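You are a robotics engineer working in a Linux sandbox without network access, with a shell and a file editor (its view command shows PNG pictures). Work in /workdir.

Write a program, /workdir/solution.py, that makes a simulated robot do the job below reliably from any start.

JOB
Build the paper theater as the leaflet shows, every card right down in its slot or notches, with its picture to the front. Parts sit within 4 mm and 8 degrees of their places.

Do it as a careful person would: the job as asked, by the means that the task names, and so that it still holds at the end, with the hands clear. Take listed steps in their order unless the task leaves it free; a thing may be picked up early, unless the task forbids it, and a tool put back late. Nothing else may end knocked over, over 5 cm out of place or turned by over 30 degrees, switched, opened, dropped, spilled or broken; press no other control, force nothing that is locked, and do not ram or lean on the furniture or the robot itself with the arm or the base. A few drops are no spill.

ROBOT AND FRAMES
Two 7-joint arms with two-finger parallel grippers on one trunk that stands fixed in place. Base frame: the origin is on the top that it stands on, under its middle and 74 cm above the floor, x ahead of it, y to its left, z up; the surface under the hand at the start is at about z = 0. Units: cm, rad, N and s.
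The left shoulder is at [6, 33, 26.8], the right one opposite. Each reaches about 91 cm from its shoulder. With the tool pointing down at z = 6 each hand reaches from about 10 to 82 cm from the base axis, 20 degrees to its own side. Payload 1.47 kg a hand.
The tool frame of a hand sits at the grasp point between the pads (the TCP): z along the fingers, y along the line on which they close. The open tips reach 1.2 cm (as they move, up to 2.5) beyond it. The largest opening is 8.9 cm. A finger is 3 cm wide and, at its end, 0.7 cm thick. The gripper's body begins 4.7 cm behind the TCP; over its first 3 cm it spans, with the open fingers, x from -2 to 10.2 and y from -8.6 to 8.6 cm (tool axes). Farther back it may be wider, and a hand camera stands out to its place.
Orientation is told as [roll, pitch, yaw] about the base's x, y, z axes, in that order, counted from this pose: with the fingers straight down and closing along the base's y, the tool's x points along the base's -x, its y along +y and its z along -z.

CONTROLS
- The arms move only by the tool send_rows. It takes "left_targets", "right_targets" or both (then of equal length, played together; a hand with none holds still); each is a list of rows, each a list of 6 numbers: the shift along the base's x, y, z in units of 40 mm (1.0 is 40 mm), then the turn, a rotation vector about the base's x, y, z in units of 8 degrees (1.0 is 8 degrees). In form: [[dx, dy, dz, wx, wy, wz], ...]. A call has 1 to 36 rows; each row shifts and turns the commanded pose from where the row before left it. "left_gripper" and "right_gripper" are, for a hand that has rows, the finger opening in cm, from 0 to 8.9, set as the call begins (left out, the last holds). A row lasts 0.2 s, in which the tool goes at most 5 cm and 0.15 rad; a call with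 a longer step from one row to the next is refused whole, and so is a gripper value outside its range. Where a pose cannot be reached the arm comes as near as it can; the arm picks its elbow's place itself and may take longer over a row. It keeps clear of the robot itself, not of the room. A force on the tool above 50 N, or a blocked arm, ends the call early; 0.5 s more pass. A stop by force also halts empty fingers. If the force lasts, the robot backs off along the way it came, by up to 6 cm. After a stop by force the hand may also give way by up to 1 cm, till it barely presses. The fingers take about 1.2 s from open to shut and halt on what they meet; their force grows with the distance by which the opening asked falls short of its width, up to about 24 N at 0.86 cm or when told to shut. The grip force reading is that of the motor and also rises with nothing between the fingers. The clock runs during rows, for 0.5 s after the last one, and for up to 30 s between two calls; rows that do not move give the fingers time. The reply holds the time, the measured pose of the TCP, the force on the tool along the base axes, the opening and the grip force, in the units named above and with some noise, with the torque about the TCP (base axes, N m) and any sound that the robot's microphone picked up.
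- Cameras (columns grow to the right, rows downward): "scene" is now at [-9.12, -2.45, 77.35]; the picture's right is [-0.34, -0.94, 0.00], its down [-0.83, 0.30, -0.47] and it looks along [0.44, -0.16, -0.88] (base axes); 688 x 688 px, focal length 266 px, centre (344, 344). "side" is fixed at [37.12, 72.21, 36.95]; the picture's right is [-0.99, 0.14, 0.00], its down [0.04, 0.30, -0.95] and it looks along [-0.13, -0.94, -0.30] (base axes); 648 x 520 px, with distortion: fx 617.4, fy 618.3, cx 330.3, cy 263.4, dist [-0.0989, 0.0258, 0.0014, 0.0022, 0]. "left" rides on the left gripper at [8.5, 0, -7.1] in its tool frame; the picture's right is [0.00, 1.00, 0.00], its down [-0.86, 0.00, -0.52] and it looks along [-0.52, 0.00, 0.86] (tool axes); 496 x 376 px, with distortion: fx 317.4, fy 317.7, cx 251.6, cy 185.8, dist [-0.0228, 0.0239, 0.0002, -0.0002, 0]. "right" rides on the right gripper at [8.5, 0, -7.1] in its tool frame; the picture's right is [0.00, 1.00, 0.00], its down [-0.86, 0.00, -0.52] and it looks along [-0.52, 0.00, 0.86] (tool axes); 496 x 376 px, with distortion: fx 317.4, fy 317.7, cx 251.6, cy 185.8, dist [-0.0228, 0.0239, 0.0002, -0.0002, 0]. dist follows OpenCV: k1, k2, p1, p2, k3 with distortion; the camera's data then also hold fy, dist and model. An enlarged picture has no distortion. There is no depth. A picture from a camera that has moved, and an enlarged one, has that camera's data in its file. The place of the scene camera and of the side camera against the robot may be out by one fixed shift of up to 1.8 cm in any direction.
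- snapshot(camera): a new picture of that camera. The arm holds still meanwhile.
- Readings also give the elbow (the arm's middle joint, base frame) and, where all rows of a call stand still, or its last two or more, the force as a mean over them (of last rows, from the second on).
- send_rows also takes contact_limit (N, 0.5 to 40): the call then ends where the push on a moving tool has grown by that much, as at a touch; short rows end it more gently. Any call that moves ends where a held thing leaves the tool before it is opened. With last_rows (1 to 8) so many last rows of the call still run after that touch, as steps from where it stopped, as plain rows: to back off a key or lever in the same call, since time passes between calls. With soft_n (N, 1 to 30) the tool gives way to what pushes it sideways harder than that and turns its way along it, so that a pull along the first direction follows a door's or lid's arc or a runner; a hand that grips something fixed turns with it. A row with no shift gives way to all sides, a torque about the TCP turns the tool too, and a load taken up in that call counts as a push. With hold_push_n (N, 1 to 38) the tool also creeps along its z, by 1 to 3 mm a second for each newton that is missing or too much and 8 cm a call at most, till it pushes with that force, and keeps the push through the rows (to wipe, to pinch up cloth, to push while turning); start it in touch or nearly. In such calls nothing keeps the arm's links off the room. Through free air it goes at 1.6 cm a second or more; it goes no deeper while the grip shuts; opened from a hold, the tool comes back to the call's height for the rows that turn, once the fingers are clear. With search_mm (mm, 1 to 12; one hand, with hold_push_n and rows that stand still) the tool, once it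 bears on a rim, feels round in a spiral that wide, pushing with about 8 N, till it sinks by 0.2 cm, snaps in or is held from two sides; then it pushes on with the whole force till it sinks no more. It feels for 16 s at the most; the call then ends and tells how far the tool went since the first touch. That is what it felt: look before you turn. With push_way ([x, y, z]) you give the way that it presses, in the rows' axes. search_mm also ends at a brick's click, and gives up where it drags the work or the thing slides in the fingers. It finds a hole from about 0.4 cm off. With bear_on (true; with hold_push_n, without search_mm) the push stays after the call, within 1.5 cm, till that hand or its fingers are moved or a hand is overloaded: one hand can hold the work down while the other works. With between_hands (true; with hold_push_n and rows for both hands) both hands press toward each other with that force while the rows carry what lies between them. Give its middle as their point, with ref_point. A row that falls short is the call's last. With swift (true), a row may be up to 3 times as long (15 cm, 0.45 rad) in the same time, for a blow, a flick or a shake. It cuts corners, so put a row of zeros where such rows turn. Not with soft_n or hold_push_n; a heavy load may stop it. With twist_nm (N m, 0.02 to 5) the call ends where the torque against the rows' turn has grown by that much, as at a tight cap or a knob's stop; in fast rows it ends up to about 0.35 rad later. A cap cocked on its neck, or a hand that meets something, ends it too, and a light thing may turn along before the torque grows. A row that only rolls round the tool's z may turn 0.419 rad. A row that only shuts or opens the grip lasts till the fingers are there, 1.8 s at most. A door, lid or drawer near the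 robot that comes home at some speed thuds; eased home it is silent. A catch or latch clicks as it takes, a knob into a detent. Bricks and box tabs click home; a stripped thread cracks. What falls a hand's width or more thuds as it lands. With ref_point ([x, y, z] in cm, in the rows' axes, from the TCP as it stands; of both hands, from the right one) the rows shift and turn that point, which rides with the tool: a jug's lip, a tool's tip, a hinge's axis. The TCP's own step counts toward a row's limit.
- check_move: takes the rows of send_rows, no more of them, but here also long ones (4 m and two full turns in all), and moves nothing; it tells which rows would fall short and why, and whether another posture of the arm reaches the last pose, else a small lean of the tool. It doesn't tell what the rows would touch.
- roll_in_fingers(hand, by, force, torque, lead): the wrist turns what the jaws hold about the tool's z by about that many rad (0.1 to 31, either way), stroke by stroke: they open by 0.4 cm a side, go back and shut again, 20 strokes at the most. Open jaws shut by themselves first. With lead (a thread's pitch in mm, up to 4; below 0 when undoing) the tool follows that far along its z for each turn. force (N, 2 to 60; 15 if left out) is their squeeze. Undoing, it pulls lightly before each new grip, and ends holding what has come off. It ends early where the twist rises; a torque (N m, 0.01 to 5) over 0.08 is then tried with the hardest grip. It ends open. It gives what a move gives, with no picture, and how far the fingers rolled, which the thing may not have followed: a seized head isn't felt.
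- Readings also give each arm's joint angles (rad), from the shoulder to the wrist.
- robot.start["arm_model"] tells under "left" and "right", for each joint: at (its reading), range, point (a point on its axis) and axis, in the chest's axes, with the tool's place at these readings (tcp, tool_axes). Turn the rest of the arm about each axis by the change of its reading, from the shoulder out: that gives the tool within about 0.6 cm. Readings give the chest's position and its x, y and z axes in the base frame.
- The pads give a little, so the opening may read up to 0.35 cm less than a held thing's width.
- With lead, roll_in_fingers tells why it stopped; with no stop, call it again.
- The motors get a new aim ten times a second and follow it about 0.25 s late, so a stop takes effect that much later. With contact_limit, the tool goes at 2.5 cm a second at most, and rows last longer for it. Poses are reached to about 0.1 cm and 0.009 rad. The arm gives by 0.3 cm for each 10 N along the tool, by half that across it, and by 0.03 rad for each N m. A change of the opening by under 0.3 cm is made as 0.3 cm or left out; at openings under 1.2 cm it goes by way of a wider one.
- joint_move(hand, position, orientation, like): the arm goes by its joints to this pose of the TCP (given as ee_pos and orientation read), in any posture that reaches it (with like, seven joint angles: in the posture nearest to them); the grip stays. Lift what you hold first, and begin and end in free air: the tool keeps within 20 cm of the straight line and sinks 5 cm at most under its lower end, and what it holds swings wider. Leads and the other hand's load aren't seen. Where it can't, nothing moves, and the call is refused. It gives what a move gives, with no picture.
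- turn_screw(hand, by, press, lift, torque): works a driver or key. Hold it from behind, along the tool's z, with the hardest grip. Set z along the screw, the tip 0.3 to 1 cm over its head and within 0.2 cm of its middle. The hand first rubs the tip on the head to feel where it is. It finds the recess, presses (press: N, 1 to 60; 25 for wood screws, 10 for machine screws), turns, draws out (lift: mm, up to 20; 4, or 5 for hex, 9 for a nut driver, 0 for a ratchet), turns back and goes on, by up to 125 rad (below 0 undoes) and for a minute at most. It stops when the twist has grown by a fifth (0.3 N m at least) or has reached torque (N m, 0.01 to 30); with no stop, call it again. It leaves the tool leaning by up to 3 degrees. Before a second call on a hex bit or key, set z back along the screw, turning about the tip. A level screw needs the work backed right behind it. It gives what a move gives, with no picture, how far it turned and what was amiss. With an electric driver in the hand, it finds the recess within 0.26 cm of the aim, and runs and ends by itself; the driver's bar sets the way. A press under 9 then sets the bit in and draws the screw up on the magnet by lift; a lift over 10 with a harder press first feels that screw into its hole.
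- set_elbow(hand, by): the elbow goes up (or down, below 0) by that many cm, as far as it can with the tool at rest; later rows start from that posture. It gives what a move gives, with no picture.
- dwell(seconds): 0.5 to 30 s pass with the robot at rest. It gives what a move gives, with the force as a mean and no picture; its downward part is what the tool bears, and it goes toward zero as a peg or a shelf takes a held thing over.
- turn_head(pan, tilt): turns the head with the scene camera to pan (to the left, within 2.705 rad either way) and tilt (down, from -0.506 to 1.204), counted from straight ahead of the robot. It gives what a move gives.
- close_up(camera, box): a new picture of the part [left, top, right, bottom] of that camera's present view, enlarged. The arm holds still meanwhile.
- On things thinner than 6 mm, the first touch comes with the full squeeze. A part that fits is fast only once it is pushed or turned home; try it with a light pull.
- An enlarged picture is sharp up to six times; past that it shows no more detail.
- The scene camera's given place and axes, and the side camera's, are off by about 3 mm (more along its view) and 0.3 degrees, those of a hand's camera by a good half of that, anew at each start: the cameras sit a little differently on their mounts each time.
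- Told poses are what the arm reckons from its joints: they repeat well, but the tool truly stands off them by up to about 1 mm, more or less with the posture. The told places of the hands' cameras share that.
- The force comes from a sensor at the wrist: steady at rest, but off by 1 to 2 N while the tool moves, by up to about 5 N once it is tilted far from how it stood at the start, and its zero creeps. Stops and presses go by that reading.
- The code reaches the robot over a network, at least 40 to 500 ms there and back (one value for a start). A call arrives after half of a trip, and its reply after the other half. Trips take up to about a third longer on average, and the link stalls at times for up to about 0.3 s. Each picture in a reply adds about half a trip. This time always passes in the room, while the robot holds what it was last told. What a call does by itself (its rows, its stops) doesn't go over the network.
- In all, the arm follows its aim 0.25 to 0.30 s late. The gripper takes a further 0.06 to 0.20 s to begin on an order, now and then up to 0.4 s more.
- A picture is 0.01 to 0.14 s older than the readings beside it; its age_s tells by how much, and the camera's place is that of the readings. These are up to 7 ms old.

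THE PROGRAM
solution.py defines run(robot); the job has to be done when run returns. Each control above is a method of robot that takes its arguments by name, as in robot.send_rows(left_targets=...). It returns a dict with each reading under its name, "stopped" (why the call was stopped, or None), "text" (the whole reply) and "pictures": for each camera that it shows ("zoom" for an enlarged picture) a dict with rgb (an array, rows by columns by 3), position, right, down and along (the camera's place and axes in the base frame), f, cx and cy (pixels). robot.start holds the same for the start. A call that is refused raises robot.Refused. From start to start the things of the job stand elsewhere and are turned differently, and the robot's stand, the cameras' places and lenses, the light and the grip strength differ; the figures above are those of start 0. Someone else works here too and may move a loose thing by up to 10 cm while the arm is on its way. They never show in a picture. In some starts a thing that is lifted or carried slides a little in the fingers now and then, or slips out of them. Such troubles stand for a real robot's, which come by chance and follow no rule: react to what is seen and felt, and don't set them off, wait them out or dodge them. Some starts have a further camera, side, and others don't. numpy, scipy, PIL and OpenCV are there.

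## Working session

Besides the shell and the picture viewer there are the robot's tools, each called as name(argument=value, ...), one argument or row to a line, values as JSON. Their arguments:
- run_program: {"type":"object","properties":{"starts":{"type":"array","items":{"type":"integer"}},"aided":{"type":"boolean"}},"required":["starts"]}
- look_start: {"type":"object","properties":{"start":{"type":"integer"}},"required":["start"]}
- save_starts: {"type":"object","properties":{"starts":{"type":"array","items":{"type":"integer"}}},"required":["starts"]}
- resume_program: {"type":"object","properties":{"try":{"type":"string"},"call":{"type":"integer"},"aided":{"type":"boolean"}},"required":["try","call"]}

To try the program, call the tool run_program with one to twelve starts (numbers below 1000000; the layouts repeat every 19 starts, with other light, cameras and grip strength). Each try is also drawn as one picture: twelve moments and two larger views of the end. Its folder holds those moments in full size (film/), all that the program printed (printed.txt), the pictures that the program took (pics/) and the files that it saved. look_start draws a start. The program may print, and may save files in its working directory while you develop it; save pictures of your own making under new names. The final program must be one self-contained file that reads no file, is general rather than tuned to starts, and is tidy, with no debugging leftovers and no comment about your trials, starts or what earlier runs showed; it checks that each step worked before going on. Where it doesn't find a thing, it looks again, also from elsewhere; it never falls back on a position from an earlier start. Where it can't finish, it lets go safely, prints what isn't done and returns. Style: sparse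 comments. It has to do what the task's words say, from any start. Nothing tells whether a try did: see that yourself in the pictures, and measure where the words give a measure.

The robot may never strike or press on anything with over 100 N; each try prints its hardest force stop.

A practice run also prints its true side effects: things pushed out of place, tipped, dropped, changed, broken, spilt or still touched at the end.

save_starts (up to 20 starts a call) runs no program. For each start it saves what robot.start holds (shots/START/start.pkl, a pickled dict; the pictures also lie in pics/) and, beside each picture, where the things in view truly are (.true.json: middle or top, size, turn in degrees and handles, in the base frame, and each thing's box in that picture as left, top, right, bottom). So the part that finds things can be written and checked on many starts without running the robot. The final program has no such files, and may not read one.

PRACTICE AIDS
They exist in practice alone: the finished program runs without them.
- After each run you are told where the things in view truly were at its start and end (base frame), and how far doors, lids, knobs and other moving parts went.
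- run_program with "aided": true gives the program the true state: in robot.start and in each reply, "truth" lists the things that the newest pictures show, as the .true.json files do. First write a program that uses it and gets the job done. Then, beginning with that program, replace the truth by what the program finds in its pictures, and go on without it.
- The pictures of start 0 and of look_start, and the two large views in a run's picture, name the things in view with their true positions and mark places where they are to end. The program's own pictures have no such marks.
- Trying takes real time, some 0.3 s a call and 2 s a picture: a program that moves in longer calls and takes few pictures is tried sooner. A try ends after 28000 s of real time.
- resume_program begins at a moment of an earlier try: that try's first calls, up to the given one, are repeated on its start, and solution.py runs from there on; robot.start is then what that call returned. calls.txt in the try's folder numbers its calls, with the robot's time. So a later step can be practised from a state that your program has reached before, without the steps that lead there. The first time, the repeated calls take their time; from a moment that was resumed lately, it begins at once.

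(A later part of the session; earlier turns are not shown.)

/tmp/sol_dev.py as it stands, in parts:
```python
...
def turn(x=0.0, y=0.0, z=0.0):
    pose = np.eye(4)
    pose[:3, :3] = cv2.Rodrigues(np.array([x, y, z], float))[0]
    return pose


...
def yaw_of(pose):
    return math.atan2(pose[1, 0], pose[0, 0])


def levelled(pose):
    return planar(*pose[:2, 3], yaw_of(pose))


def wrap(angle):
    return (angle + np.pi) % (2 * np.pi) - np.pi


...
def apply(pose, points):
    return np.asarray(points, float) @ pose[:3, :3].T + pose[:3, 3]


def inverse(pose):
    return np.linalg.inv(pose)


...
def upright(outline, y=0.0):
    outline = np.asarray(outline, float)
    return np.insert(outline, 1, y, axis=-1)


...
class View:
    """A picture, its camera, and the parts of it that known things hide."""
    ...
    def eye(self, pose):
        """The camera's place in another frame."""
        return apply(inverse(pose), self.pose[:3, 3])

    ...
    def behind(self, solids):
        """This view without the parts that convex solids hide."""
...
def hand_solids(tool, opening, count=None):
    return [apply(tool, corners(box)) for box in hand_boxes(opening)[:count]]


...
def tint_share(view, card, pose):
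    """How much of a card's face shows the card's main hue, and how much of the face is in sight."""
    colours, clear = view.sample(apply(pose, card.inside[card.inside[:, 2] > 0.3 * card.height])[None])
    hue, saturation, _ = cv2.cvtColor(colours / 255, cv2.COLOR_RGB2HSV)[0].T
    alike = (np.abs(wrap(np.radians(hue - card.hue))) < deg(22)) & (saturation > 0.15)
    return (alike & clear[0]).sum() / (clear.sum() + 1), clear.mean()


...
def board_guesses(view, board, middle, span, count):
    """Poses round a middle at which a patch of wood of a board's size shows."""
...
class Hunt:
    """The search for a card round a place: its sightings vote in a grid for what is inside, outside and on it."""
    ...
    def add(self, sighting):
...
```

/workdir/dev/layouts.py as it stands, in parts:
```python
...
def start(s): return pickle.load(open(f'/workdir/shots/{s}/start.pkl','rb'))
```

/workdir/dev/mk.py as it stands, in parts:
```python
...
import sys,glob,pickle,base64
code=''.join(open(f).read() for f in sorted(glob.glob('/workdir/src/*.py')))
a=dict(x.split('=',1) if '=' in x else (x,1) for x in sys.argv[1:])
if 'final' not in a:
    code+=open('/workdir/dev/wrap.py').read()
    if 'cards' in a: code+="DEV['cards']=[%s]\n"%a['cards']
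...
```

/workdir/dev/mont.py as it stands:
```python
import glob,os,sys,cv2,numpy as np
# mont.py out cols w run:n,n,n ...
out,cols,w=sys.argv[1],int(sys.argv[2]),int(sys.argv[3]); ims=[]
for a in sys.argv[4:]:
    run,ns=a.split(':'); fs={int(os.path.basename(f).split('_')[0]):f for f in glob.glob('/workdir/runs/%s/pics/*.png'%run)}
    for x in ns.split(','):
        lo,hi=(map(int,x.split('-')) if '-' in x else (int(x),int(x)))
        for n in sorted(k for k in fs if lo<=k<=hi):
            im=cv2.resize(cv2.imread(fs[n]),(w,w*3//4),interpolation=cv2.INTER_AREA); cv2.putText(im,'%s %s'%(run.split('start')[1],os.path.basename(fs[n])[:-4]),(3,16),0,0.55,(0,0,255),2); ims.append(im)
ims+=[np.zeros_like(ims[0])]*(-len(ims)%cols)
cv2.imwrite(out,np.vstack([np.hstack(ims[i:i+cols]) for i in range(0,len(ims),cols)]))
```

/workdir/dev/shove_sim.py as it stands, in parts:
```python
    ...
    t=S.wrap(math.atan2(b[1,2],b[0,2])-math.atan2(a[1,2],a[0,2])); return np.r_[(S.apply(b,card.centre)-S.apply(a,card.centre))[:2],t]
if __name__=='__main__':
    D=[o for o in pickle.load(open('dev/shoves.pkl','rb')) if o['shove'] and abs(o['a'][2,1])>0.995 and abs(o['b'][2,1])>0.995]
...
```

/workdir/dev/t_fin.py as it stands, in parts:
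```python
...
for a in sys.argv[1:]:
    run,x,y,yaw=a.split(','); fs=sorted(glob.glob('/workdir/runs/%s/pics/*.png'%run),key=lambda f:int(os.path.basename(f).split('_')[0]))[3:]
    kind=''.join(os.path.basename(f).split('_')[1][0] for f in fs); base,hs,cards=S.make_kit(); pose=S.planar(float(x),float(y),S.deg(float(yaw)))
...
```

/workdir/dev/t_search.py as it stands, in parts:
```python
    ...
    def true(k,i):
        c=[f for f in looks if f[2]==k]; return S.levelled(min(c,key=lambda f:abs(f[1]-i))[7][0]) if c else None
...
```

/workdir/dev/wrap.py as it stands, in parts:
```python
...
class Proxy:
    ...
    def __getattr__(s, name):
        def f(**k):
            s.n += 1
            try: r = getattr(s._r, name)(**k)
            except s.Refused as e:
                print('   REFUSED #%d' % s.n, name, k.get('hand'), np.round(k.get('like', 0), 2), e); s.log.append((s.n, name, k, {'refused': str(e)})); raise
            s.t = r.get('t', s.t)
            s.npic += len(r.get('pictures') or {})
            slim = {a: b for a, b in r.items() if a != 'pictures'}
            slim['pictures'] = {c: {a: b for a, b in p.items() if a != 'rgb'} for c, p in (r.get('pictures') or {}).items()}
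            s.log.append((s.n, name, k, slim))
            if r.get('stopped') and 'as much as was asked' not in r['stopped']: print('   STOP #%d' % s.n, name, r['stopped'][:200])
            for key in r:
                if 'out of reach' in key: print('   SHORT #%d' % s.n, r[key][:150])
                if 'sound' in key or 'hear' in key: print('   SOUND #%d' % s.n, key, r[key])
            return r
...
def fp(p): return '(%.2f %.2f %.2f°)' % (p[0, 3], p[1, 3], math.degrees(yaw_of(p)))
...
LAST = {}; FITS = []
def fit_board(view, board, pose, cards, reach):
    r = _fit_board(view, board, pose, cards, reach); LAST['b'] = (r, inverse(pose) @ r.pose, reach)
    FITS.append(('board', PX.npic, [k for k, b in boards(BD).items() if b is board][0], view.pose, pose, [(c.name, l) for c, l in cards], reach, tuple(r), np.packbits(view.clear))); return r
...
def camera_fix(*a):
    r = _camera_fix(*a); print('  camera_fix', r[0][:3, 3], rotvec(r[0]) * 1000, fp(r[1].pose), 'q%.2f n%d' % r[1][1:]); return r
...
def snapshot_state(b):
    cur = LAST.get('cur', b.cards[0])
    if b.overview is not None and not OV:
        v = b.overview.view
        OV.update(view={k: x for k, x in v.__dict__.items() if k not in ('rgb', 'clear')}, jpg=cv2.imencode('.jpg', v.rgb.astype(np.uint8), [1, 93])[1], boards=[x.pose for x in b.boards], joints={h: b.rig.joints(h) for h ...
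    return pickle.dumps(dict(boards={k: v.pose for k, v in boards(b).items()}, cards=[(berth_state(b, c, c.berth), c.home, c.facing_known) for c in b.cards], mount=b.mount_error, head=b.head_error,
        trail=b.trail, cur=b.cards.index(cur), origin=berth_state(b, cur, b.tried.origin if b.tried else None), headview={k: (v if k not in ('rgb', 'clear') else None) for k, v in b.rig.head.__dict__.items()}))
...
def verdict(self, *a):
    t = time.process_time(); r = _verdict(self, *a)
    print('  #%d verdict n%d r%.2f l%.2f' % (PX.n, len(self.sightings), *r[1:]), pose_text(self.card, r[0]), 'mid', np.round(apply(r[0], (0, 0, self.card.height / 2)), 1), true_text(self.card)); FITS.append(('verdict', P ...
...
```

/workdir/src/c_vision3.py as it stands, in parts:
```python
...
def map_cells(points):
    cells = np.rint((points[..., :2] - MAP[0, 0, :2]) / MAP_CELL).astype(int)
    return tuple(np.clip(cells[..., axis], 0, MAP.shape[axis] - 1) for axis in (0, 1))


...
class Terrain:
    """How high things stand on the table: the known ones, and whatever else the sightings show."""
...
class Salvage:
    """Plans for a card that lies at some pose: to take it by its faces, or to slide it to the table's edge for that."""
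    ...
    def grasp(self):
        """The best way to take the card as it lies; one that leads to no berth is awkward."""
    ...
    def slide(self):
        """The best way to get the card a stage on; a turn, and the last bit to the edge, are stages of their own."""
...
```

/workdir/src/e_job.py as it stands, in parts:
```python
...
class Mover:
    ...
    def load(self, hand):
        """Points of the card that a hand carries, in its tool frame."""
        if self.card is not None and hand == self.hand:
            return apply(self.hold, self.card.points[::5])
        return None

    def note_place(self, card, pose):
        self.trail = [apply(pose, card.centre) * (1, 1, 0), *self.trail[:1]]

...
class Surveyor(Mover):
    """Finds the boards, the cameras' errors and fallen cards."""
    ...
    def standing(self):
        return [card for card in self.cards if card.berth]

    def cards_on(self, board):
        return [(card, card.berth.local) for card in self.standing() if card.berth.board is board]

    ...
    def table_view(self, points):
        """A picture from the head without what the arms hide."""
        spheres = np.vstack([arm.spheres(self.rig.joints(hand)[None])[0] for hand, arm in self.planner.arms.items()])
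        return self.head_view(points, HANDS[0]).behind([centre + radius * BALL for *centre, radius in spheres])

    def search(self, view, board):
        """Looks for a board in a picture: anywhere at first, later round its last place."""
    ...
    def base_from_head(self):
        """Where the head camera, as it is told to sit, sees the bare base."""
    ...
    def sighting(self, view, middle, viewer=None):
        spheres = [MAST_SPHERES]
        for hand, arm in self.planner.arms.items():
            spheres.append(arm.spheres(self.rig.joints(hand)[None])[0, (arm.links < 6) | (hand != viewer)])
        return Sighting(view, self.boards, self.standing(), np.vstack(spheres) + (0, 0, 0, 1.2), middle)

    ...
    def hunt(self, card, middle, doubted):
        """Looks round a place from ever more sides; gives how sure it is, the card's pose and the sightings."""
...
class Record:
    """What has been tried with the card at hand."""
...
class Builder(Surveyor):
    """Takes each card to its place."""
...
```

```bash
cd /workdir && export OMP_NUM_THREADS=1 && python3 -c "
import json
for t in json.load(open('shots/135/pics/000_scene.true.json'))['things']: print({k:v for k,v in t.items() if k!='box'})" | cut -c1-200
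cat > dev/t_135.py <<'E'
# rebuild the state of final run 070_start135 after the drop
import sys,json,pickle,numpy as np,cv2,types,glob,time
code=''.join(open(f).read() for f in sorted(glob.glob('/workdir/src/*.py')))+open('/workdir/dev/wrap.py').read()
S=types.ModuleType('S'); exec(compile(code,'S','exec'),S.__dict__)
R='/workdir/runs/070_start135/'; start=pickle.load(open('/workdir/shots/135/start.pkl','rb'))
class Rob: pass
rob=Rob(); rob.start=start; rob.Refused=Exception; S.PX=S.Proxy(rob); B=S.Builder(S.PX)
CAM=np.eye(4); CAM[:3]=np.column_stack([(0,1,0),(-0.857,0,-0.515),(-0.515,0,0.857),(8.5,0,-7.1)])
def raw(n):
    f=glob.glob(R+'pics/%03d_*.png'%n)[0]; return S.View(dict(json.load(open(f[:-3]+'json')),rgb=cv2.imread(f)[...,::-1].copy()))
def own(n,err=np.eye(4)):
    v=raw(n); tool=v.pose@S.inverse(CAM); v.pose=v.pose@err; return v.behind(S.hand_solids(tool,8.8,14))
def head(n,h):
    v=raw(n); v.pose=B.head_error[h]@v.pose; return v
B.rig.joints=lambda h: S.PARKED; B.rig.head=raw(5)
for b in B.boards: assert B.search(raw(86),b) or B.search(raw(89),b)
for h,ns,z in (('left',(50,54,57,61),65),('right',(72,75,79,82),86)):
    vs=[own(n) for n in ns]; base=B.base
    B.mount_error[h],fit=S.camera_fix(vs,base,S.levelled(S.fit_board(vs[-1],base,base.pose,[],3).pose)); base.pose=fit.pose
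    B.rig.close_up=lambda p: raw(z); B.head_error[h]=base.pose@S.inverse(B.base_from_head())
for b in B.holders: B.search(head(89,'left'),b)
B.overview=B.sighting(head(89,'left'),np.array([25,0,0])); S.snapshot_state(B)
for c in B.cards[:7]: c.berth,c.home=c.seats[0],True
card=B.cards[7]; B.tried=S.Record(card); S.LAST['cur']=card
B.note_place(card,card.berth.pose); card.berth=None
for b in B.boards: print(b.name,S.fp(b.pose)); B.search(head(376,'left'),b)
B.trail=[]; B.note_place(card,card.rests[0].pose)
pickle.dump(dict(states={327:S.snapshot_state(B)},ov=S.OV,start={k:v for k,v in start.items() if k!='pictures'}),open(R+'log.pkl','wb'))
mid=B.trail[0]; hunt=S.Hunt(card,mid,B.boards,B.overview); hunt.add(B.sighting(head(377,'left'),mid))
for n in (381,384): hunt.add(B.sighting(own(n,B.mount_error['left']),mid,'left'))
pose,rank,lead=hunt.verdict(B.standing(),[])
T=S.Terrain(B.boards,B.standing(),[B.overview,*hunt.sightings],S.apply(pose,card.fine))
if __name__=='__main__':
    im=np.clip(60+T.heights*12,0,255).astype(np.uint8)[...,None].repeat(3,2)
    for l in card.loops: cv2.polylines(im,[np.array(S.map_cells(S.apply(pose,S.upright(l)))[::-1]).T.astype(np.int32).copy()],True,(0,0,255),1)
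    cv2.imwrite('/tmp/t.png',cv2.resize(im[60:,70:540][::-1,::-1],None,fx=1.6,fy=1.6,interpolation=0))
    print(S.apply(pose,[(9.5,0,1.5),(-9.5,0,1.5),(7.5,0,0),(0,0,14)]))
    sv=S.Salvage(B.planner,card,pose,T,[]); t=time.time(); sv.grasp(); print(time.time()-t); sv.slide()
E
python3 dev/t_135.py
```

```text
{'name': 'theater base', 'centre': [26.0, -2.0, 1.1], 'size': [21.0, 15.2, 2.2], 'yaw': -4.0, 'tilt': 0, 'foot_top_z': [0.0, 2.2]}
{'name': 'night sky card', 'centre': [43.3, -31.2, 7.5], 'size': [19.0, 0.3, 14.0], 'yaw': -102.0, 'tilt': 2, 'foot_top_z': [0.5, 14.5]}
{'name': 'hill card', 'centre': [38.7, 25.5, 4.3], 'size': [17.6, 0.3, 7.5], 'yaw': -91.0, 'tilt': 0, 'foot_top_z': [0.5, 8.0]}
{'name': 'pine tree card', 'centre': [35.0, -34.8, 5.2], 'size': [5.4, 0.3, 9.3], 'yaw': -102.0, 'tilt': 0, 'foot_top_z': [0.5, 9.8]}
{'name': 'cottage card', 'centre': [31.4, 21.7, 4.4], 'size': [6.2, 0.3, 7.7], 'yaw': -91.0, 'tilt': 0, 'foot_top_z': [0.5, 8.2]}
{'name': 'hedgehog card', 'centre': [36.9, -25.5, 3.2], 'size': [7.0, 0.3, 5.5], 'yaw': -102.0, 'tilt': 0, 'foot_top_z': [0.5, 6.0]}
{'name': 'toadstool card', 'centre': [31.6, 30.7, 3.6], 'size': [4.2, 0.3, 6.3], 'yaw': -91.0, 'tilt': 0, 'foot_top_z': [0.5, 6.8]}
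{'name': 'fence card', 'centre': [29.0, -28.3, 2.4], 'size': [16.0, 0.3, 3.7], 'yaw': -102.0, 'tilt': 0, 'foot_top_z': [0.5, 4.2]}
{'name': 'stage arch', 'centre': [42.5, 25.5, 7.5], 'size': [19.0, 0.3, 14.0], 'yaw': -91.0, 'tilt': 2, 'foot_top_z': [0.5, 14.5]}
{'name': 'notched rail', 'centre': [27.9, 25.7, 2.2], 'size': [15.0, 0.3, 3.4], 'yaw': -91.0, 'tilt': 0, 'foot_top_z': [0.5, 3.9]}
{'name': 'notched rail', 'centre': [32.5, -29.0, 2.2], 'size': [15.0, 0.3, 3.4], 'yaw': -102.0, 'tilt': 0, 'foot_top_z': [0.5, 3.9]}
{'name': 'moon hanger', 'centre': [39.6, -30.5, 4.0], 'size': [19.0, 0.3, 7.0], 'yaw': -102.0, 'tilt': 0, 'foot_top_z': [0.4, 7.5]}
{'name': 'cloud hanger', 'centre': [35.1, 25.6, 3.3], 'size': [19.0, 0.3, 5.7], 'yaw': -91.0, 'tilt': 0, 'foot_top_z': [0.5, 6.2]}
{'name': 'card holder', 'centre': [35.1, 25.6, 0.9], 'size': [21.0, 17.6, 1.8], 'yaw': -91.0, 'tilt': 0, 'foot_top_z': [0.0, 1.8]}
{'name': 'mini mister', 'centre': [38.3, 43.5, 4.1], 'size': [2.2, 2.2, 8.2], 'yaw': -90.0, 'tilt': 0, 'foot_top_z': [0.0, 8.2]}
{'name': 'stamp scrubber', 'centre': [31.3, 43.5, 3.1], 'size': [3.3, 3.3, 6.2], 'yaw': -60.0, 'tilt': 0, 'foot_top_z': [0.0, 6.2]}
  #0 found theater base (26.72 -1.56 -3.73°)Traceback (most recent call last):
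  File "/workdir/dev/t_135.py", line 16, in <module>
    for b in B.boards: assert B.search(raw(86),b) or B.search(raw(89),b)
                              ^^^^^^^^^^^^^^^^^^^^^^^^^^^^^^^^^^^^^^^^^^
AssertionError
```

```bash
cd /workdir && export OMP_NUM_THREADS=1 && python3 dev/mont.py /tmp/m.png 4 380 070_start135:6,7,9,15,24,28,35,41,44,86,87,89
```

```text
(no output)
```

View /tmp/m.png

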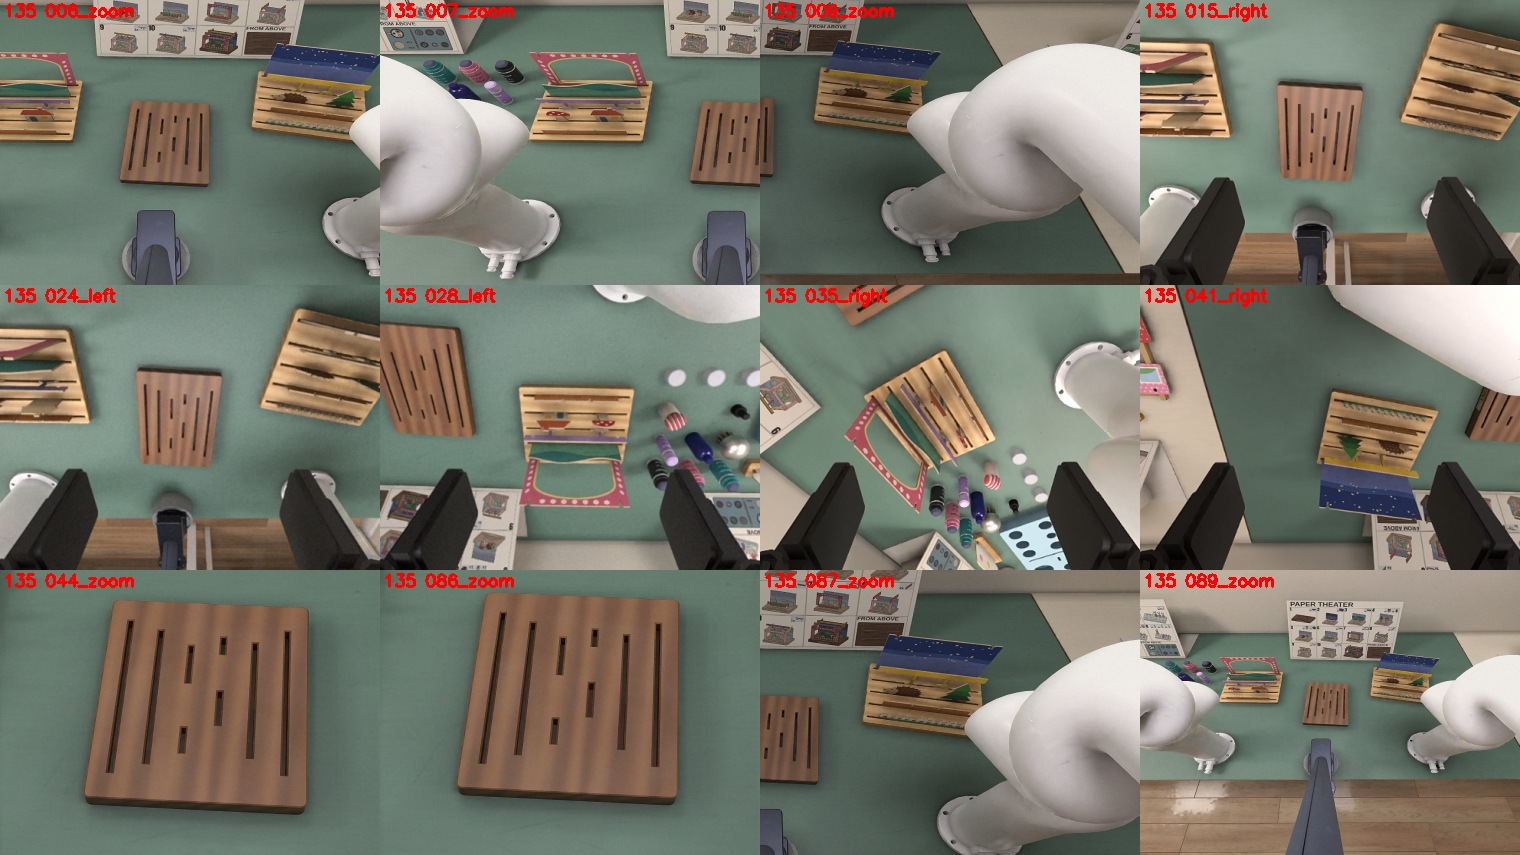

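```bash
cd /workdir && export OMP_NUM_THREADS=1 && sed -n 1,377p src/c_vision.py | grep -n "def \|^class " ; sed -n '/^def board_edges/,/^def camera_fix/p' src/c_vision.py; python3 - <<'E'
import glob,os
for r in sorted(glob.glob('runs/0[67]*')):
    fs=sorted(glob.glob(r+'/pics/*.png'),key=lambda f:int(os.path.basename(f).split('_')[0]))
    fs=[f for f in fs if not os.path.basename(f).startswith('000')]
    k=''.join(os.path.basename(f).split('_')[1][0] for f in fs)
    if k.startswith('s') and 'zllllz' in k: print(r[5:],k[1:k.index('zllllz')],end=' | ')
E
```

```text
11:class View:
14:    def __init__(self, picture):
23:    def project(self, points):
31:    def sample(self, points):
37:    def eye(self, pose):
41:    def pixel(self, pose):
44:    def behind(self, solids):
56:def hand_solids(tool, opening, count=None):
60:def card_solids(card, pose, floor=0.0, lean=0.02):
68:def tint_share(view, card, pose):
76:def shows_a_picture(view, card, pose):
93:def flat_edges(loops, z, step, margin=0.0):
98:def joined(parts):
102:def chosen(edges, which):
106:def facing(edges, eye):
112:def board_edges(board, eye):
124:def rim_edges(cards):
136:def card_edges(card, eye):
144:def edge_strength(view, pose, edges, offsets, inside, blur=1.0):
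157:def levers(edges, eye):
165:def vote(view, pose, edges, inside, reach, swing):
182:def nearest_edges(view, pose, edges, inside, reach):
197:def robust_solve(lever, off, scale, prior, so_far):
207:def refine(view, pose, edges, inside, prior):
222:def without_cards(view, board, pose, cards):
227:def fit_board(view, board, pose, cards, reach):
229:    def model(at):
235:    def fit_from(at, span):
248:def fit_card(view, card, pose, reach, swing):
263:def held_guesses(view, card, tool, count):
285:def fit_held(view, card, tool, hold):
287:    def rank(fit):
304:def fit_finger(view, tool):
318:def camera_fix(views, board, pose):
343:def woodiness(view, points):
350:def is_a_slot_off(view, board, pose, cards):
357:def board_guesses(view, board, middle, span, count):
def board_edges(board, eye):
    """A board's outline and its slots' rims; the normals point away from the wood."""
    a, b = board.half_size
    outline = flat_edges([[(-a, -b), (a, -b), (a, b), (-a, b)]], board.top, 0.6, 0.8)
    side_shows = facing(outline, eye)
    outline.points[side_shows > 0.3, 2] = 0
    outline = chosen(outline, (side_shows < 0.03) | (side_shows > 0.3))
    rims = [[(u - half + 0.07, v - MOUTH), (u - half + 0.07, v + MOUTH),
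             (u + half - 0.07, v + MOUTH), (u + half - 0.07, v - MOUTH)] for u, v, half in board.slots]
    return joined([outline, flat_edges(rims, board.top, 0.7, 0.15)])


def rim_edges(cards):
    """Both sides of the top rims of those cards that make up the theater's frame."""
    parts = []
    for card, local in cards:
        if local[2, 3] + card.height > 13:
            points = outline_samples(card.loops, 0.5, 0.3)[0]
            top = points[points[:, 1] > card.height - 0.01]
            parts += [Edges(apply(local, upright(top, side * HALF_THICK)), np.tile(side * local[:3, 1], (len(top), 1)))
                      for side in (-1, 1)]
    return joined(parts)


def card_edges(card, eye):
    """A card's outline in its own plane: that of the near face, and of the far one where it shows."""
    step = 0.08 * math.sqrt(card.half_width + card.height)
    edges = flat_edges(card.loops, math.copysign(HALF_THICK, eye[2]), step, 0.06)
    far = chosen(edges, facing(edges, eye) > 0.35)
    return joined([edges, Edges(far.points * (1, 1, -1), far.normals)])


def edge_strength(view, pose, edges, offsets, inside, blur=1.0):
    """How sharply the colour changes at offsets along the normals; inside is the colour that must fall."""
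    points = apply(pose, edges.points[:, None] + offsets[:, None] * edges.normals[:, None])
    along = (np.cross(edges.normals, (0, 0, 0.08)) @ pose[:3, :3].T)[:, None]
    colours, clear = view.sample(points)
    colours = (colours + view.sample(points + along)[0] + view.sample(points - along)[0]) / 3
    pixel = view.pixel(pose) / (offsets[1] - offsets[0])
    width = max(0.7 * pixel, blur)
    slope = gaussian_filter1d(colours, width, axis=1, order=1, mode="nearest") * math.hypot(width, pixel)
    level = (colours[clear].mean() if clear.any() else 0) + 30
    return (norm(slope) if inside is None else -slope @ inside) / (0.06 * level) * clear, clear


def levers(edges, eye):
    """How far each edge seems to move along its normal for small shifts and turns of its frame."""
    sight = eye - edges.points
    normals = edges.normals.copy()
    normals[:, 2] = -(normals * sight).sum(1) / sight[:, 2]
    return np.hstack([normals, np.cross(edges.points, normals)])


def vote(view, pose, edges, inside, reach, swing):
    """The pose, within a reach and a swing in the edges' plane, at which most of them show."""
    lever = levers(edges, view.eye(pose))[:, [0, 1, 5]]
    arm = np.abs(lever[:, 2]).max()
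    grain = max(reach, swing * arm / 1.5) / 12
    count = math.ceil((1.5 * reach + swing * arm) / (grain / 2)) + 2
    strength, clear = edge_strength(view, pose, edges, np.arange(-count, count + 1) * grain / 2, inside, 1.5)
    strength = maximum_filter1d(np.tanh(strength / 2.5), 3, axis=1)
    strength = np.where(clear, strength, strength[clear].mean() if clear.any() else 0)
    spans = [np.linspace(-span, span, 1 + 2 * math.ceil(span * scale / grain))
             for span, scale in ((reach, 1), (reach, 1), (swing, arm))]
    moves = np.stack(np.meshgrid(*spans), -1).reshape(-1, 3)
    places = np.rint(moves @ lever.T / (grain / 2)).astype(int) + count
    scores = strength[np.arange(len(lever)), places].sum(1) - norm(moves * (1, 1, arm)) / reach
    return pose @ planar(*moves[scores.argmax()])


def nearest_edges(view, pose, edges, inside, reach):
    """The edges in sight, how far off their places they show, and which of them show at all."""
    offsets = np.linspace(-1.25 * reach, 1.25 * reach, 41)
    strength, clear = edge_strength(view, pose, edges, offsets, inside)
    seen = clear.all(1)
    strength = strength[seen]
    peaks = (strength[:, 1:-1] > strength[:, :-2]) & (strength[:, 1:-1] >= strength[:, 2:])
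    best = (peaks * strength[:, 1:-1] * short_of((offsets[1:-1] / (1.3 * reach)) ** 2, 1)).argmax(1)
    rows = np.arange(len(best))
    before, at, after = (strength[rows, best + k] for k in range(3))
    between = np.clip(0.5 * (before - after) / np.minimum(before - 2 * at + after, -1e-6), -0.5, 0.5)
    off = offsets[best + 1] + between * (offsets[1] - offsets[0])
    return chosen(edges, seen), off, peaks[rows, best] & (at > 0.45) & (np.abs(off) < reach)


def robust_solve(lever, off, scale, prior, so_far):
    """Least squares in which outliers count for little and the whole move is pulled toward zero."""
    move = np.zeros(lever.shape[1])
    pull = 1 / np.square(prior)
    for _ in range(6):
        weights = 1 / (scale ** 2 + (off - lever @ move) ** 2)
        move = np.linalg.solve((lever.T * weights) @ lever + np.diag(pull), lever.T @ (weights * off) - pull * so_far)
    return move


def refine(view, pose, edges, inside, prior):
    """Fits edges closely; the quality is the share of those in sight that show at their places."""
    slack = 0.1 + 0.5 * view.pixel(pose)
    total = np.zeros(6)
    for reach in (2.2 * slack, 1.6 * slack, 1.4 * slack):
        seen, off, shows = nearest_edges(view, pose, edges, inside, reach)
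        lever = levers(seen, view.eye(pose))
        move = robust_solve(lever[shows], off[shows], 0.4 * reach, prior, total)
        total += move
        pose = pose @ nudge(move)
    good = shows & (np.abs(off - lever @ move) < slack)
    across = np.abs(seen.normals[:, 0]) > 0.7
    return Fit(pose, min((good[part].sum() + 2) / (part.sum() + 2) for part in (across, ~across)), good.sum())


def without_cards(view, board, pose, cards):
    return view.behind([solid for card, local in cards
                        for solid in card_solids(card, pose @ local, board.top - local[2, 3])])


def fit_board(view, board, pose, cards, reach):
    """Fits a board near a pose; cards are (card, pose on the board) for those that stand on it."""
    def model(at):
        # With both rails on, the frame hides the base and is fitted in its stead.
        if sum(local[2, 3] > board.top for _, local in cards) > 1:
            return view, at, rim_edges(cards), PALE
        return without_cards(view, board, at, cards), at, board_edges(board, view.eye(at)), WOOD

    def fit_from(at, span):
        while span > 0.3:
            at = vote(*model(at), span, span / 14)
            span /= 4
        return refine(*model(at), (0.1, 0.1, 0.5 if from_head else 0.001 * eye[2], 1e-4, 1e-4, 0.01))

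    eye = view.eye(pose)
    from_head = eye[2] > 60
    heights = (0, -1.2, 1.2) if from_head and reach else (0,)
    fits = [fit_from(pose @ shift(*height * eye / eye[2]), reach) for height in heights]
    return max(fits, key=lambda fit: fit.quality)


def fit_card(view, card, pose, reach, swing):
    """Fits a card's outline in the plane in which it is expected."""
    middle = shift(y=card.height / 2)
    plane = pose @ CARD_PLANE
    edges = card_edges(card, view.eye(plane))
    about_middle = edges._replace(points=edges.points - middle[:3, 3])
    while reach > 0.2:
        plane = vote(view, plane @ middle, about_middle, None, reach, swing) @ inverse(middle)
        reach, swing = reach / 3.5, swing / 3.5
    fit = refine(view, plane, edges, None, (0.3, 0.3, 1, 1e-4, 1e-4, 0.05))
    sight = view.eye(fit.pose @ middle)
    onto_plane = shift(*-(inverse(plane) @ fit.pose)[2, 3] * sight / sight[2])
    return fit._replace(pose=fit.pose @ onto_plane @ inverse(CARD_PLANE))


def held_guesses(view, card, tool, count):
    """Poses between the pads, turned by any angle, at which much of a card's outline shows."""
    cell, half = 0.15, 200
    grid = np.stack(np.meshgrid(*[np.arange(-half, half + 1) * cell] * 2), -1)
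    colours, clear = view.sample(apply(tool, upright(grid)))
    along_z, along_x = np.gradient(np.log(cv2.GaussianBlur(colours, (0, 0), 0.8) + 15), axis=(0, 1))
    slopes = (along_x + 1j * along_z) ** 2
    field = (slopes.sum(-1) / (np.abs(slopes).sum(-1) + 0.004) * ~grown(~clear, 3)).ravel()
    rim, outward = (spread_over(column, 100) for column in outline_samples(card.loops, 0.1))
    pads = upright(np.mgrid[-card.half_width - 2:card.half_width + 2:0.2, -2:card.height + 2:0.2].reshape(2, -1).T)
    scores, poses = [], []
    for angle in np.arange(0, 2 * np.pi, 0.25 / norm(card.points - card.centre).max()):
        rim_cells, pad_cells = (np.rint(apply(turn(y=angle), points) / cell).astype(int) @ (1, 0, len(grid))
                                for points in (upright(rim), pads))
        ways = apply(turn(y=angle), upright(outward)) @ (1, 0, -1j)
        matches = (field[rim_cells - pad_cells[:, None] + field.size // 2] @ ways ** 2).real
        scores.append(matches.max())
        poses.append(tool @ turn(y=angle) @ shift(*-pads[matches.argmax()]))
    peaks = np.where(scores == maximum_filter1d(scores, 7, mode="wrap"), scores, 0)
    return [poses[best] for best in np.argsort(-peaks)[:count]]


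def fit_held(view, card, tool, hold):
    """Fits a held card, which may have slid or hang by its very rim; a fallen one may face the other way."""
    def rank(fit):
        agrees = not card.facing_known and shows_a_picture(view, card, fit.pose) == (view.eye(fit.pose)[1] < 0)
        return fit.quality + 1.5 * fit.count / max(other.count + 1 for other in fits) + 0.4 * agrees

    fits = [fit_card(view, card, tool @ hold, 0.7, 0.08)]
    if fits[0].quality < 0.9 or not card.facing_known:
        for flip in [np.pi * (hold[1, 1] < 0)] if card.facing_known else (0, np.pi):
            guesses = held_guesses(view, card, tool @ turn(z=flip), 3)
            fits += [fit_card(view, card, guess, 0.5, 0.05) for guess in guesses]
    if max(fits, key=rank).quality < 0.76:
        for sag in np.copysign((0.1, 0.2), tool[2, 1]):
            hinge = tool @ shift(z=TIP) @ turn(x=sag) @ shift(z=-TIP) @ inverse(tool)
            fit = fit_card(view, card, hinge @ tool @ hold, 1, 0.15)
            fits.append(fit._replace(pose=inverse(hinge) @ fit.pose))
    return max(fits, key=rank)


def fit_finger(view, tool):
    """The pose of a tool, shut on a card, at which its nearer finger shows."""
    back = tool @ shift(-0.025, math.copysign(0.87, view.eye(tool)[1]), TIP - 0.055) @ CARD_PLANE
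    outline = flat_edges([[(-1.55, -3.7), (1.55, -3.7), (1.55, 0), (-1.55, 0)]], 0, 0.15, 0.35)
    edges = chosen(outline, outline.normals[:, 1] > -0.5)
    own_colour = np.median(view.sample(apply(back, edges.points[None] / 2 - (0, 1, 0)))[0][0], axis=0)
    view = copy.copy(view)
    view.rgb = np.dstack([100 * np.tanh(norm(np.log((view.rgb + 15) / (own_colour + 15))) / 0.7)] * 3)
    likeness = -np.ones(3) / 3
    rough = vote(view, back, edges, 0.3 * likeness, 0.7, 0)
    fit = refine(view, rough, edges, likeness, (0.3, 0.3, 1e-4, 1e-4, 1e-4, 1e-4))
    return fit.pose @ inverse(back) @ tool if fit.quality > 0.65 else tool


def camera_fix(views, board, pose):
064_start103 z | 064_start104 zzzrll | 064_start105 zzzrll | 064_start106 zz | 064_start107 zz | 064_start108 zzzrllr | 064_start109 zzzrll | 064_start110 zzzrllrr | 064_start111 z | 064_start112 zz | 064_start113 z | 064_start114 zzz | 066_start115 zz | 066_start116 zz | 066_start117 zz | 066_start118 zz | 066_start119 zzzrll | 066_start120 z | 069_start121 zz | 069_start122 z | 069_start123 zz | 069_start124 zzzrll | 069_start125 zz | 069_start126 zz | 069_start127 zzzrllr | 069_start128 zzzrll | 069_start129 zzzrllrr | 069_start130 z | 069_start131 zz | 069_start132 z | 070_start133 zzzrllrr | 070_start134 zz | 070_start135 zzzrllrr | 070_start136 zz | 070_start137 zz | 070_start138 zz | 070_start139 z | 070_start140 zzzrll | 070_start142 zz | 070_start146 zzzrllr | 070_start148 zzzrllrr | 070_start149 zz | 
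```

```bash
cd /workdir && export OMP_NUM_THREADS=1 && sed -n 60,92p src/c_vision.py; sed -n 340,377p src/c_vision.py; cat dev/t_search.py; ls shots | tr '\n' ' '
```

```text
def card_solids(card, pose, floor=0.0, lean=0.02):
    """Convex pieces that cover a card above a height, with room for a slight lean."""
    solids = np.array([corners((a, b, -1, 1, max(low, floor), high))
                       for a, b, low, high in card.strips if high > floor])
    solids[..., 1] *= HALF_THICK + lean * solids[..., 2]
    return list(apply(pose, solids))


def tint_share(view, card, pose):
    """How much of a card's face shows the card's main hue, and how much of the face is in sight."""
    colours, clear = view.sample(apply(pose, card.inside[card.inside[:, 2] > 0.3 * card.height])[None])
    hue, saturation, _ = cv2.cvtColor(colours / 255, cv2.COLOR_RGB2HSV)[0].T
    alike = (np.abs(wrap(np.radians(hue - card.hue))) < deg(22)) & (saturation > 0.15)
    return (alike & clear[0]).sum() / (clear.sum() + 1), clear.mean()


def shows_a_picture(view, card, pose):
    """Whether the face turned to the camera is many-coloured; the backs are plain."""
    face = upright(np.stack(np.meshgrid(np.arange(200) / 10 - 10, np.arange(150) / 10), -1),
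                   math.copysign(HALF_THICK, view.eye(pose)[1]))
    colours, clear = view.sample(apply(pose, face))
    inner = cv2.erode(card.mask * clear, np.ones((5, 5)), borderValue=0) > 0
    if inner.sum() < 100:
        return None
    off = np.log(colours[inner] + 8)
    off -= np.median(off, axis=0)
    return bool(np.percentile(norm(off - off.mean(1, keepdims=True)), 93) > 0.105)


Edges = namedtuple("Edges", "points normals")
Fit = namedtuple("Fit", "pose quality count")


    return fix, Fit(levelled(pose), good.sum() / (seen_count + 1), good.sum())


def woodiness(view, points):
    """From -1 to 1, how much a grid of points shows the colour of wood; 0 where they are hidden."""
    colours, clear = view.sample(points)
    red, blue = colours[..., 0], colours[..., 2]
    return (np.clip(((red - blue) / (red + blue + 5) - 0.14) / 0.06, -1, 1) * clear).astype(np.float32)


def is_a_slot_off(view, board, pose, cards):
    """Whether the wood goes on beyond the front or the back of a board at this pose."""
    view, (a, b) = without_cards(view, board, pose, cards), board.half_size
    strips = [[[(u, v, z) for u in np.linspace(1 - a, a - 1, 20)] for z in (0, board.top)] for v in (-b - 1.3, b + 1.3)]
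    return any(woodiness(view, apply(pose, strip)).min(0).mean() > 0.6 for strip in strips)


def board_guesses(view, board, middle, span, count):
    """Poses round a middle at which a patch of wood of a board's size shows."""
    cell, half = 0.5, 30
    extents = np.add(span, half * cell)
    x, y = (centre + np.arange(-extent, extent + cell, cell) for centre, extent in zip(middle, extents))
    wood = woodiness(view, np.stack(np.broadcast_arrays(x[None], y[:, None], board.top), -1))
    grid = np.stack(np.meshgrid(*[np.arange(-half, half + 1) * cell] * 2), -1)
    yaws = np.radians(np.arange(0, 180, 5))
    scores = []
    for yaw in yaws:
        out = (np.abs(grid @ turn(z=yaw)[:2, :2]) - board.half_size).max(-1)
        template = 0.3 * (out < 0) + 0.7 * ((out < 0) & (out > -2)) - 1.0 * ((out > 0) & (out < 2))
        scores.append(cv2.matchTemplate(wood, (template / np.abs(template).sum()).astype(np.float32), cv2.TM_CCORR))
    scores = np.array(scores)
    for _ in range(count):
        k, row, column = np.unravel_index(scores.argmax(), scores.shape)
        if scores[k, row, column] < 0.2:
            return
        yield planar(x[column + half], y[row + half], yaws[k])
        alike = np.abs(wrap(2 * (yaws - yaws[k]))) < 1.2
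        scores[alike, max(row - 12, 0):row + 13, max(column - 12, 0):column + 13] = -1
import sys,time; sys.path.insert(0,'dev')
from rl import *
import types
S=src()
def fp(p): return '(%.2f %.2f %.2f°)' % (p[0, 3], p[1, 3], np.degrees(S.yaw_of(p)))
rng=np.random.default_rng(0); part=int(sys.argv[1])
runs=sorted(d.split('/')[-1] for d in glob.glob('runs/0[12]*') if glob.glob(d+'/log.pkl') and d.split('/')[-1][:3] in ('017','018','020','026','029'))
for run in runs[part::2]:
    R=Run(run); rb=types.SimpleNamespace(start=R.start); B=S.Surveyor(rb); bs=dict(base=B.base,sky=B.holders[0],arch=B.holders[1]); byname={c.name:c for c in B.cards}
    looks=[f for f in R.fits if f[0]=='board' and R.pics[f[1]]['cam']!='zoom' and f[7][1]>0.9 and f[7][2]>30 and f[6]==0]
    def true(k,i):
        c=[f for f in looks if f[2]==k]; return S.levelled(min(c,key=lambda f:abs(f[1]-i))[7][0]) if c else None
    seen=set(); out=[]; per={}
    for f in R.fits:
        if f[0]!='board' or (f[1],f[2]) in seen or f[6] not in (0,2) or (f[6]==0 and R.pics[f[1]]['cam']!='zoom'): continue
        seen.add((f[1],f[2])); k=f[2]; t=true(k,f[1]); cam=R.pics[f[1]]['cam']; key=(k,cam,len(f[5]),R.pics[f[1]]['n']<35)
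        per[key]=per.get(key,0)+1
        if t is None or per[key]>(3 if key[3] else 1): continue
        v=R.fitview(S,f)
        if cam=='zoom':
            v=S.View(R.pic(f[1])); v.pose=f[3]; B.head_view=lambda *a:v; B.rig.state.update(R.reading[f[1]]); v=B.table_view(None)
        if not v.sample(t[None,None,:3,3])[1].all(): continue
        B.cards_on=lambda b:[(byname[n],l) for n,l in f[5]]; res=''
        for last in ([None] if key[3] else [t]+[t@S.planar(*rng.uniform(-7,7,2),rng.uniform(-.4,.4)) for _ in range(2)]):
            bs[k].pose=last; ok=B.search(v,bs[k]); res+='-' if not ok else '+' if S.are_close(bs[k].pose,t,1.6,0.04) or (k=='base' and key[3] and S.are_close(bs[k].pose@S.turn(z=np.pi),t,1.6,0.04)) else 'X'
        out.append('%s%d%s%s'%(k[0],len(f[5]),cam[0].upper(),res))
    print(run,' '.join(out),flush=True)
0 1 10 101 11 12 13 135 14 15 16 17 18 2 3 4 5 6 7 8 9 92 
```

```bash
cd /workdir && export OMP_NUM_THREADS=1 && cat > dev/t_first.py <<'E'
# why the first head views fail: runs...
import sys,json,pickle,numpy as np,cv2,types,glob,os
code=''.join(open(f).read() for f in sorted(glob.glob('/workdir/src/*.py')))
S=types.ModuleType('S'); exec(compile(code,'S','exec'),S.__dict__)
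start=pickle.load(open('/workdir/shots/135/start.pkl','rb'))
def fp(p): return '(%.1f %.1f %.1f %.0f°)' % (*p[:3, 3], np.degrees(S.yaw_of(p)))
def raw(f): return S.View(dict(json.load(open(f[:-3]+'json')),rgb=cv2.imread(f)[...,::-1].copy()))
def pics(run):
    fs=sorted(glob.glob('/workdir/runs/%s/pics/*.png'%run),key=lambda f:int(os.path.basename(f).split('_')[0])); fs=[f for f in fs if not os.path.basename(f).startswith('000')]
    k=''.join(os.path.basename(f).split('_')[1][0] for f in fs); return [f for f in fs[1:k.index('zllllz')] if 'zoom' in f]
if __name__=='__main__':
  for run in sys.argv[1:]:
    B=S.Surveyor(types.SimpleNamespace(start=start)); B.rig.joints=lambda h:S.PARKED; missing=list(B.boards); lines=[]
    for f in pics(run):
        B.head_view=lambda *a: raw(f); v=B.table_view(None)
        for b in list(missing):
            if B.search(v,b): missing.remove(b); continue
            cards=B.cards_on(b); rs=[]
            for g in S.board_guesses(v,b,*S.TABLE,3):
                for _ in range(2):
                    g=g@S.turn(z=np.pi); fit=S.fit_board(v,b,g,cards,2)
                    card,local=max(cards,key=lambda i:i[0].height) if cards else (None,None)
                    rs.append((fit.quality,fit.count,fp(fit.pose),np.round(max(S.tint_share(v,card,fit.pose@local@S.turn(x=l)) for l in (-.06,0,.06)),2) if cards else ''))
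            lines.append((b,'   %s %s '%(os.path.basename(f)[:3],b.name[-9:])+' '.join('q%.2f n%d %s %s'%r for r in sorted(rs,key=lambda r:-r[0]*min(r[1],50))[:2])))
    print(run); [print(l) for b,l in lines if b in missing]
E
(python3 dev/t_first.py 064_start104 064_start105 064_start108 064_start109 064_start110 066_start119 069_start124 > /tmp/a.txt &  python3 dev/t_first.py 069_start127 069_start128 069_start129 070_start133 070_start135 070_start140 070_start146 070_start148 > /tmp/b.txt; wait); cat /tmp/a.txt /tmp/b.txt
```

```text
064_start104
   007 tage arch q0.87 n153 (31.4 -25.9 0.6 -122°) [0.   0.97] q0.64 n60 (31.3 -25.8 1.0 58°) [0. 1.]
   008 tage arch q0.75 n81 (30.3 32.4 1.0 86°) [0.   0.52] q0.73 n97 (30.2 32.3 1.2 -94°) [0.67 1.  ]
   010 tage arch q0.90 n149 (31.5 -25.9 0.5 -122°) [0. 1.] q0.68 n59 (31.2 -25.8 1.1 58°) [0. 1.]
064_start105
   009 tage arch q0.94 n122 (38.2 -24.9 -0.2 -91°) [0. 1.] q0.83 n67 (38.2 -24.9 -0.1 89°) [0. 1.]
   010 tage arch q0.75 n79 (38.4 -1.4 0.2 170°) [0. 0.] q0.66 n36 (37.3 -2.9 0.1 81°) [0.   0.58]
   012 tage arch q0.94 n119 (38.2 -24.9 -0.2 -91°) [0. 1.] q0.81 n63 (38.2 -24.8 0.0 89°) [0. 1.]
064_start108
   009 tage arch q0.86 n114 (21.2 -13.2 0.9 85°) [0. 1.] q0.75 n122 (21.1 -13.2 1.0 -95°) [0. 1.]
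   010 tage arch q0.54 n54 (20.9 13.3 -0.3 140°) [0. 1.] q0.26 n44 (22.7 14.9 -1.5 -39°) [0. 1.]
   012 tage arch q0.89 n54 (20.9 -13.1 1.4 85°) [0.   0.73] q0.68 n65 (21.0 -13.1 1.3 -95°) [0.   0.73]
064_start109
   007 tage arch q0.96 n124 (33.8 -27.3 0.2 -103°) [0. 1.] q0.78 n65 (33.5 -27.0 1.1 77°) [0.   0.91]
   008 tage arch q0.77 n59 (35.0 27.5 -0.1 96°) [0.04 0.94] q0.67 n103 (34.9 27.5 -0.1 -84°) [0.65 1.  ]
   010 tage arch q0.93 n121 (33.5 -27.0 0.9 -103°) [0. 1.] q0.83 n76 (32.9 -34.0 -0.8 -103°) [0. 1.]
064_start110
   007 night sky q0.89 n90 (24.6 1.9 1.2 80°) [0. 1.] q0.81 n118 (24.8 1.9 1.0 -100°) [0. 1.]
   008 night sky q0.76 n63 (24.7 1.9 1.2 -100°) [0.   0.82] q0.92 n41 (24.6 1.9 1.3 80°) [0.   0.91]
   010 night sky q0.73 n92 (36.8 -23.9 1.5 -8°) [0. 1.] q0.42 n67 (39.0 -24.8 -1.4 173°) [0. 1.]
066_start119
   007 tage arch q0.90 n96 (29.2 -30.3 -0.7 -103°) [0.  0.8] q0.83 n72 (28.8 -30.0 0.4 77°) [0.   0.56]
   008 tage arch q0.78 n74 (33.1 27.0 0.2 92°) [0.04 0.81] q0.71 n99 (33.2 27.0 0.1 -88°) [0.63 1.  ]
   010 tage arch q0.89 n89 (28.9 -30.0 0.1 -103°) [0. 1.] q0.80 n69 (28.4 -29.7 1.2 77°) [0.   0.56]
069_start124
   007 tage arch q0.97 n122 (39.2 -25.0 0.3 -91°) [0. 1.] q0.76 n63 (38.8 -24.7 1.1 89°) [0. 1.]
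   008 tage arch q0.74 n78 (39.1 -1.3 1.3 170°) [0. 0.] q0.85 n35 (39.3 -2.5 -1.4 80°) [0.  0.6]
   010 tage arch q0.94 n118 (38.8 -24.7 1.0 -91°) [0. 1.] q0.86 n66 (38.7 -24.6 1.2 89°) [0. 1.]
069_start127
   007 tage arch q0.88 n104 (21.0 -14.5 1.1 86°) [0. 1.] q0.72 n115 (21.1 -14.5 1.1 -94°) [0. 1.]
   008 tage arch q0.51 n50 (20.6 11.8 -0.1 141°) [0. 1.] q0.28 n37 (25.4 14.5 -1.2 51°) [0. 1.]
   010 tage arch q0.91 n71 (21.5 -14.9 0.0 86°) [0.   0.89] q0.73 n75 (21.7 -15.2 -0.9 -94°) [0.   0.95]
069_start128
069_start129
   007 night sky q0.93 n90 (25.0 2.4 0.2 80°) [0. 1.] q0.79 n109 (24.9 2.4 0.4 -100°) [0. 1.]
   008 night sky q0.96 n42 (25.1 2.4 -0.0 80°) [0.   0.95] q0.77 n65 (24.6 2.2 1.1 -100°) [0.   0.84]
   010 night sky q0.77 n82 (36.7 -23.3 0.7 -8°) [0. 1.] q0.38 n54 (38.7 -24.0 -2.0 172°) [0. 1.]
070_start133
   006 night sky q0.86 n116 (38.4 15.9 0.9 -110°) [0. 1.] q0.86 n71 (38.9 16.1 0.2 70°) [0. 1.]
   007 night sky q0.86 n116 (38.5 15.9 0.9 -110°) [0. 1.] q0.81 n70 (38.9 16.1 0.2 70°) [0. 1.]
   009 night sky q0.43 n36 (37.7 -12.2 -1.1 -136°) [0. 1.] q0.37 n16 (35.4 -11.0 1.2 42°) [0.   0.47]
070_start135
   006 night sky q0.83 n63 (37.0 -29.6 0.2 79°) [0.   0.97] q0.77 n93 (26.6 -2.7 0.9 176°) [0. 1.]
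   007 night sky q0.86 n115 (35.5 26.1 0.8 -91°) [0. 1.] q0.81 n67 (35.9 26.4 0.1 89°) [0. 1.]
   009 night sky q0.82 n59 (37.0 -29.6 0.2 79°) [0. 1.] q0.70 n110 (37.0 -29.5 0.3 -101°) [0.98 1.  ]
070_start140
   009 tage arch q0.72 n91 (26.1 -25.4 -1.5 -68°) [0. 1.] q0.72 n73 (25.0 -24.4 0.8 112°) [0.   0.62]
   010 tage arch q0.78 n67 (40.2 5.2 -1.4 109°) [0.  0.9] q0.60 n90 (39.4 4.9 0.5 -72°) [0.01 1.  ]
   012 tage arch q0.85 n83 (26.2 -25.4 -1.5 112°) [0.   0.63] q0.78 n82 (25.0 -24.3 0.9 -68°) [0. 1.]
070_start146
   009 tage arch q0.84 n108 (20.7 -14.3 0.5 85°) [0. 1.] q0.75 n127 (20.8 -14.4 0.3 -95°) [0. 1.]
   010 tage arch q0.60 n66 (19.4 11.8 1.3 -39°) [0. 1.] q0.55 n54 (19.6 11.9 1.0 141°) [0. 1.]
   012 tage arch q0.86 n50 (20.5 -14.1 1.1 85°) [0.   0.82] q0.66 n68 (21.2 -14.8 -0.9 -95°) [0.   0.91]
070_start148
   008 night sky q0.91 n85 (24.9 0.5 1.1 80°) [0. 1.] q0.79 n115 (25.0 0.5 1.0 -100°) [0. 1.]
   009 night sky q0.96 n42 (25.4 0.7 0.1 80°) [0.   0.85] q0.78 n61 (25.3 0.6 0.4 -100°) [0.   0.75]
   011 night sky q0.69 n82 (36.9 -25.3 1.4 -8°) [0. 1.] q0.43 n68 (39.1 -26.3 -1.6 172°) [0. 1.]
```

```bash
cd /workdir && export OMP_NUM_THREADS=1 && sed -i 's/^for b in B.boards: assert B.search(raw(86),b) or B.search(raw(89),b)/for b,n in zip(B.boards,(86,41,7)): assert B.search(raw(n),b)/' dev/t_135.py && python3 dev/t_135.py
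```

```text
  #0 found theater base (26.72 -1.56 -3.73°)
  #0 found holder of the night sky (35.60 -29.63 -101.47°)
  #0 found holder of the stage arch (35.84 26.44 -90.80°)
  camera_fix [ 0.2   -0.024 -0.03 ] [ 3.525 -3.912 -3.021] (26.03 -2.05 -4.01°) q1.00 n1160
  camera_fix [-0.129  0.466 -0.124] [2.307 0.61  0.469] (25.96 -2.05 -3.82°) q1.00 n1165
  #0 found holder of the stage arch (35.20 25.72 -91.11°)
theater base (25.96 -2.05 -3.82°)
  #0 found theater base (26.65 -2.24 -3.84°)
holder of the night sky (35.60 -29.63 -101.47°)
  #0 found holder of the night sky (36.29 -30.11 -101.51°)
holder of the stage arch (35.20 25.72 -91.11°)
  #0 found holder of the stage arch (34.92 25.51 -91.05°)
  #0 verdict n3 r1.36 l0.29 c(50.7 25.2 1.2) n[-0.13  0.   -0.99] up[ 0.99 -0.02 -0.13] mid [50.4 25.2  1.2] 
[[44.78  15.814  1.925]
 [45.198 34.809  1.925]
 [43.337 17.846  2.121]
 [57.379 25.038  0.294]]
  no grasp
1.94111967086792
  slide None
```

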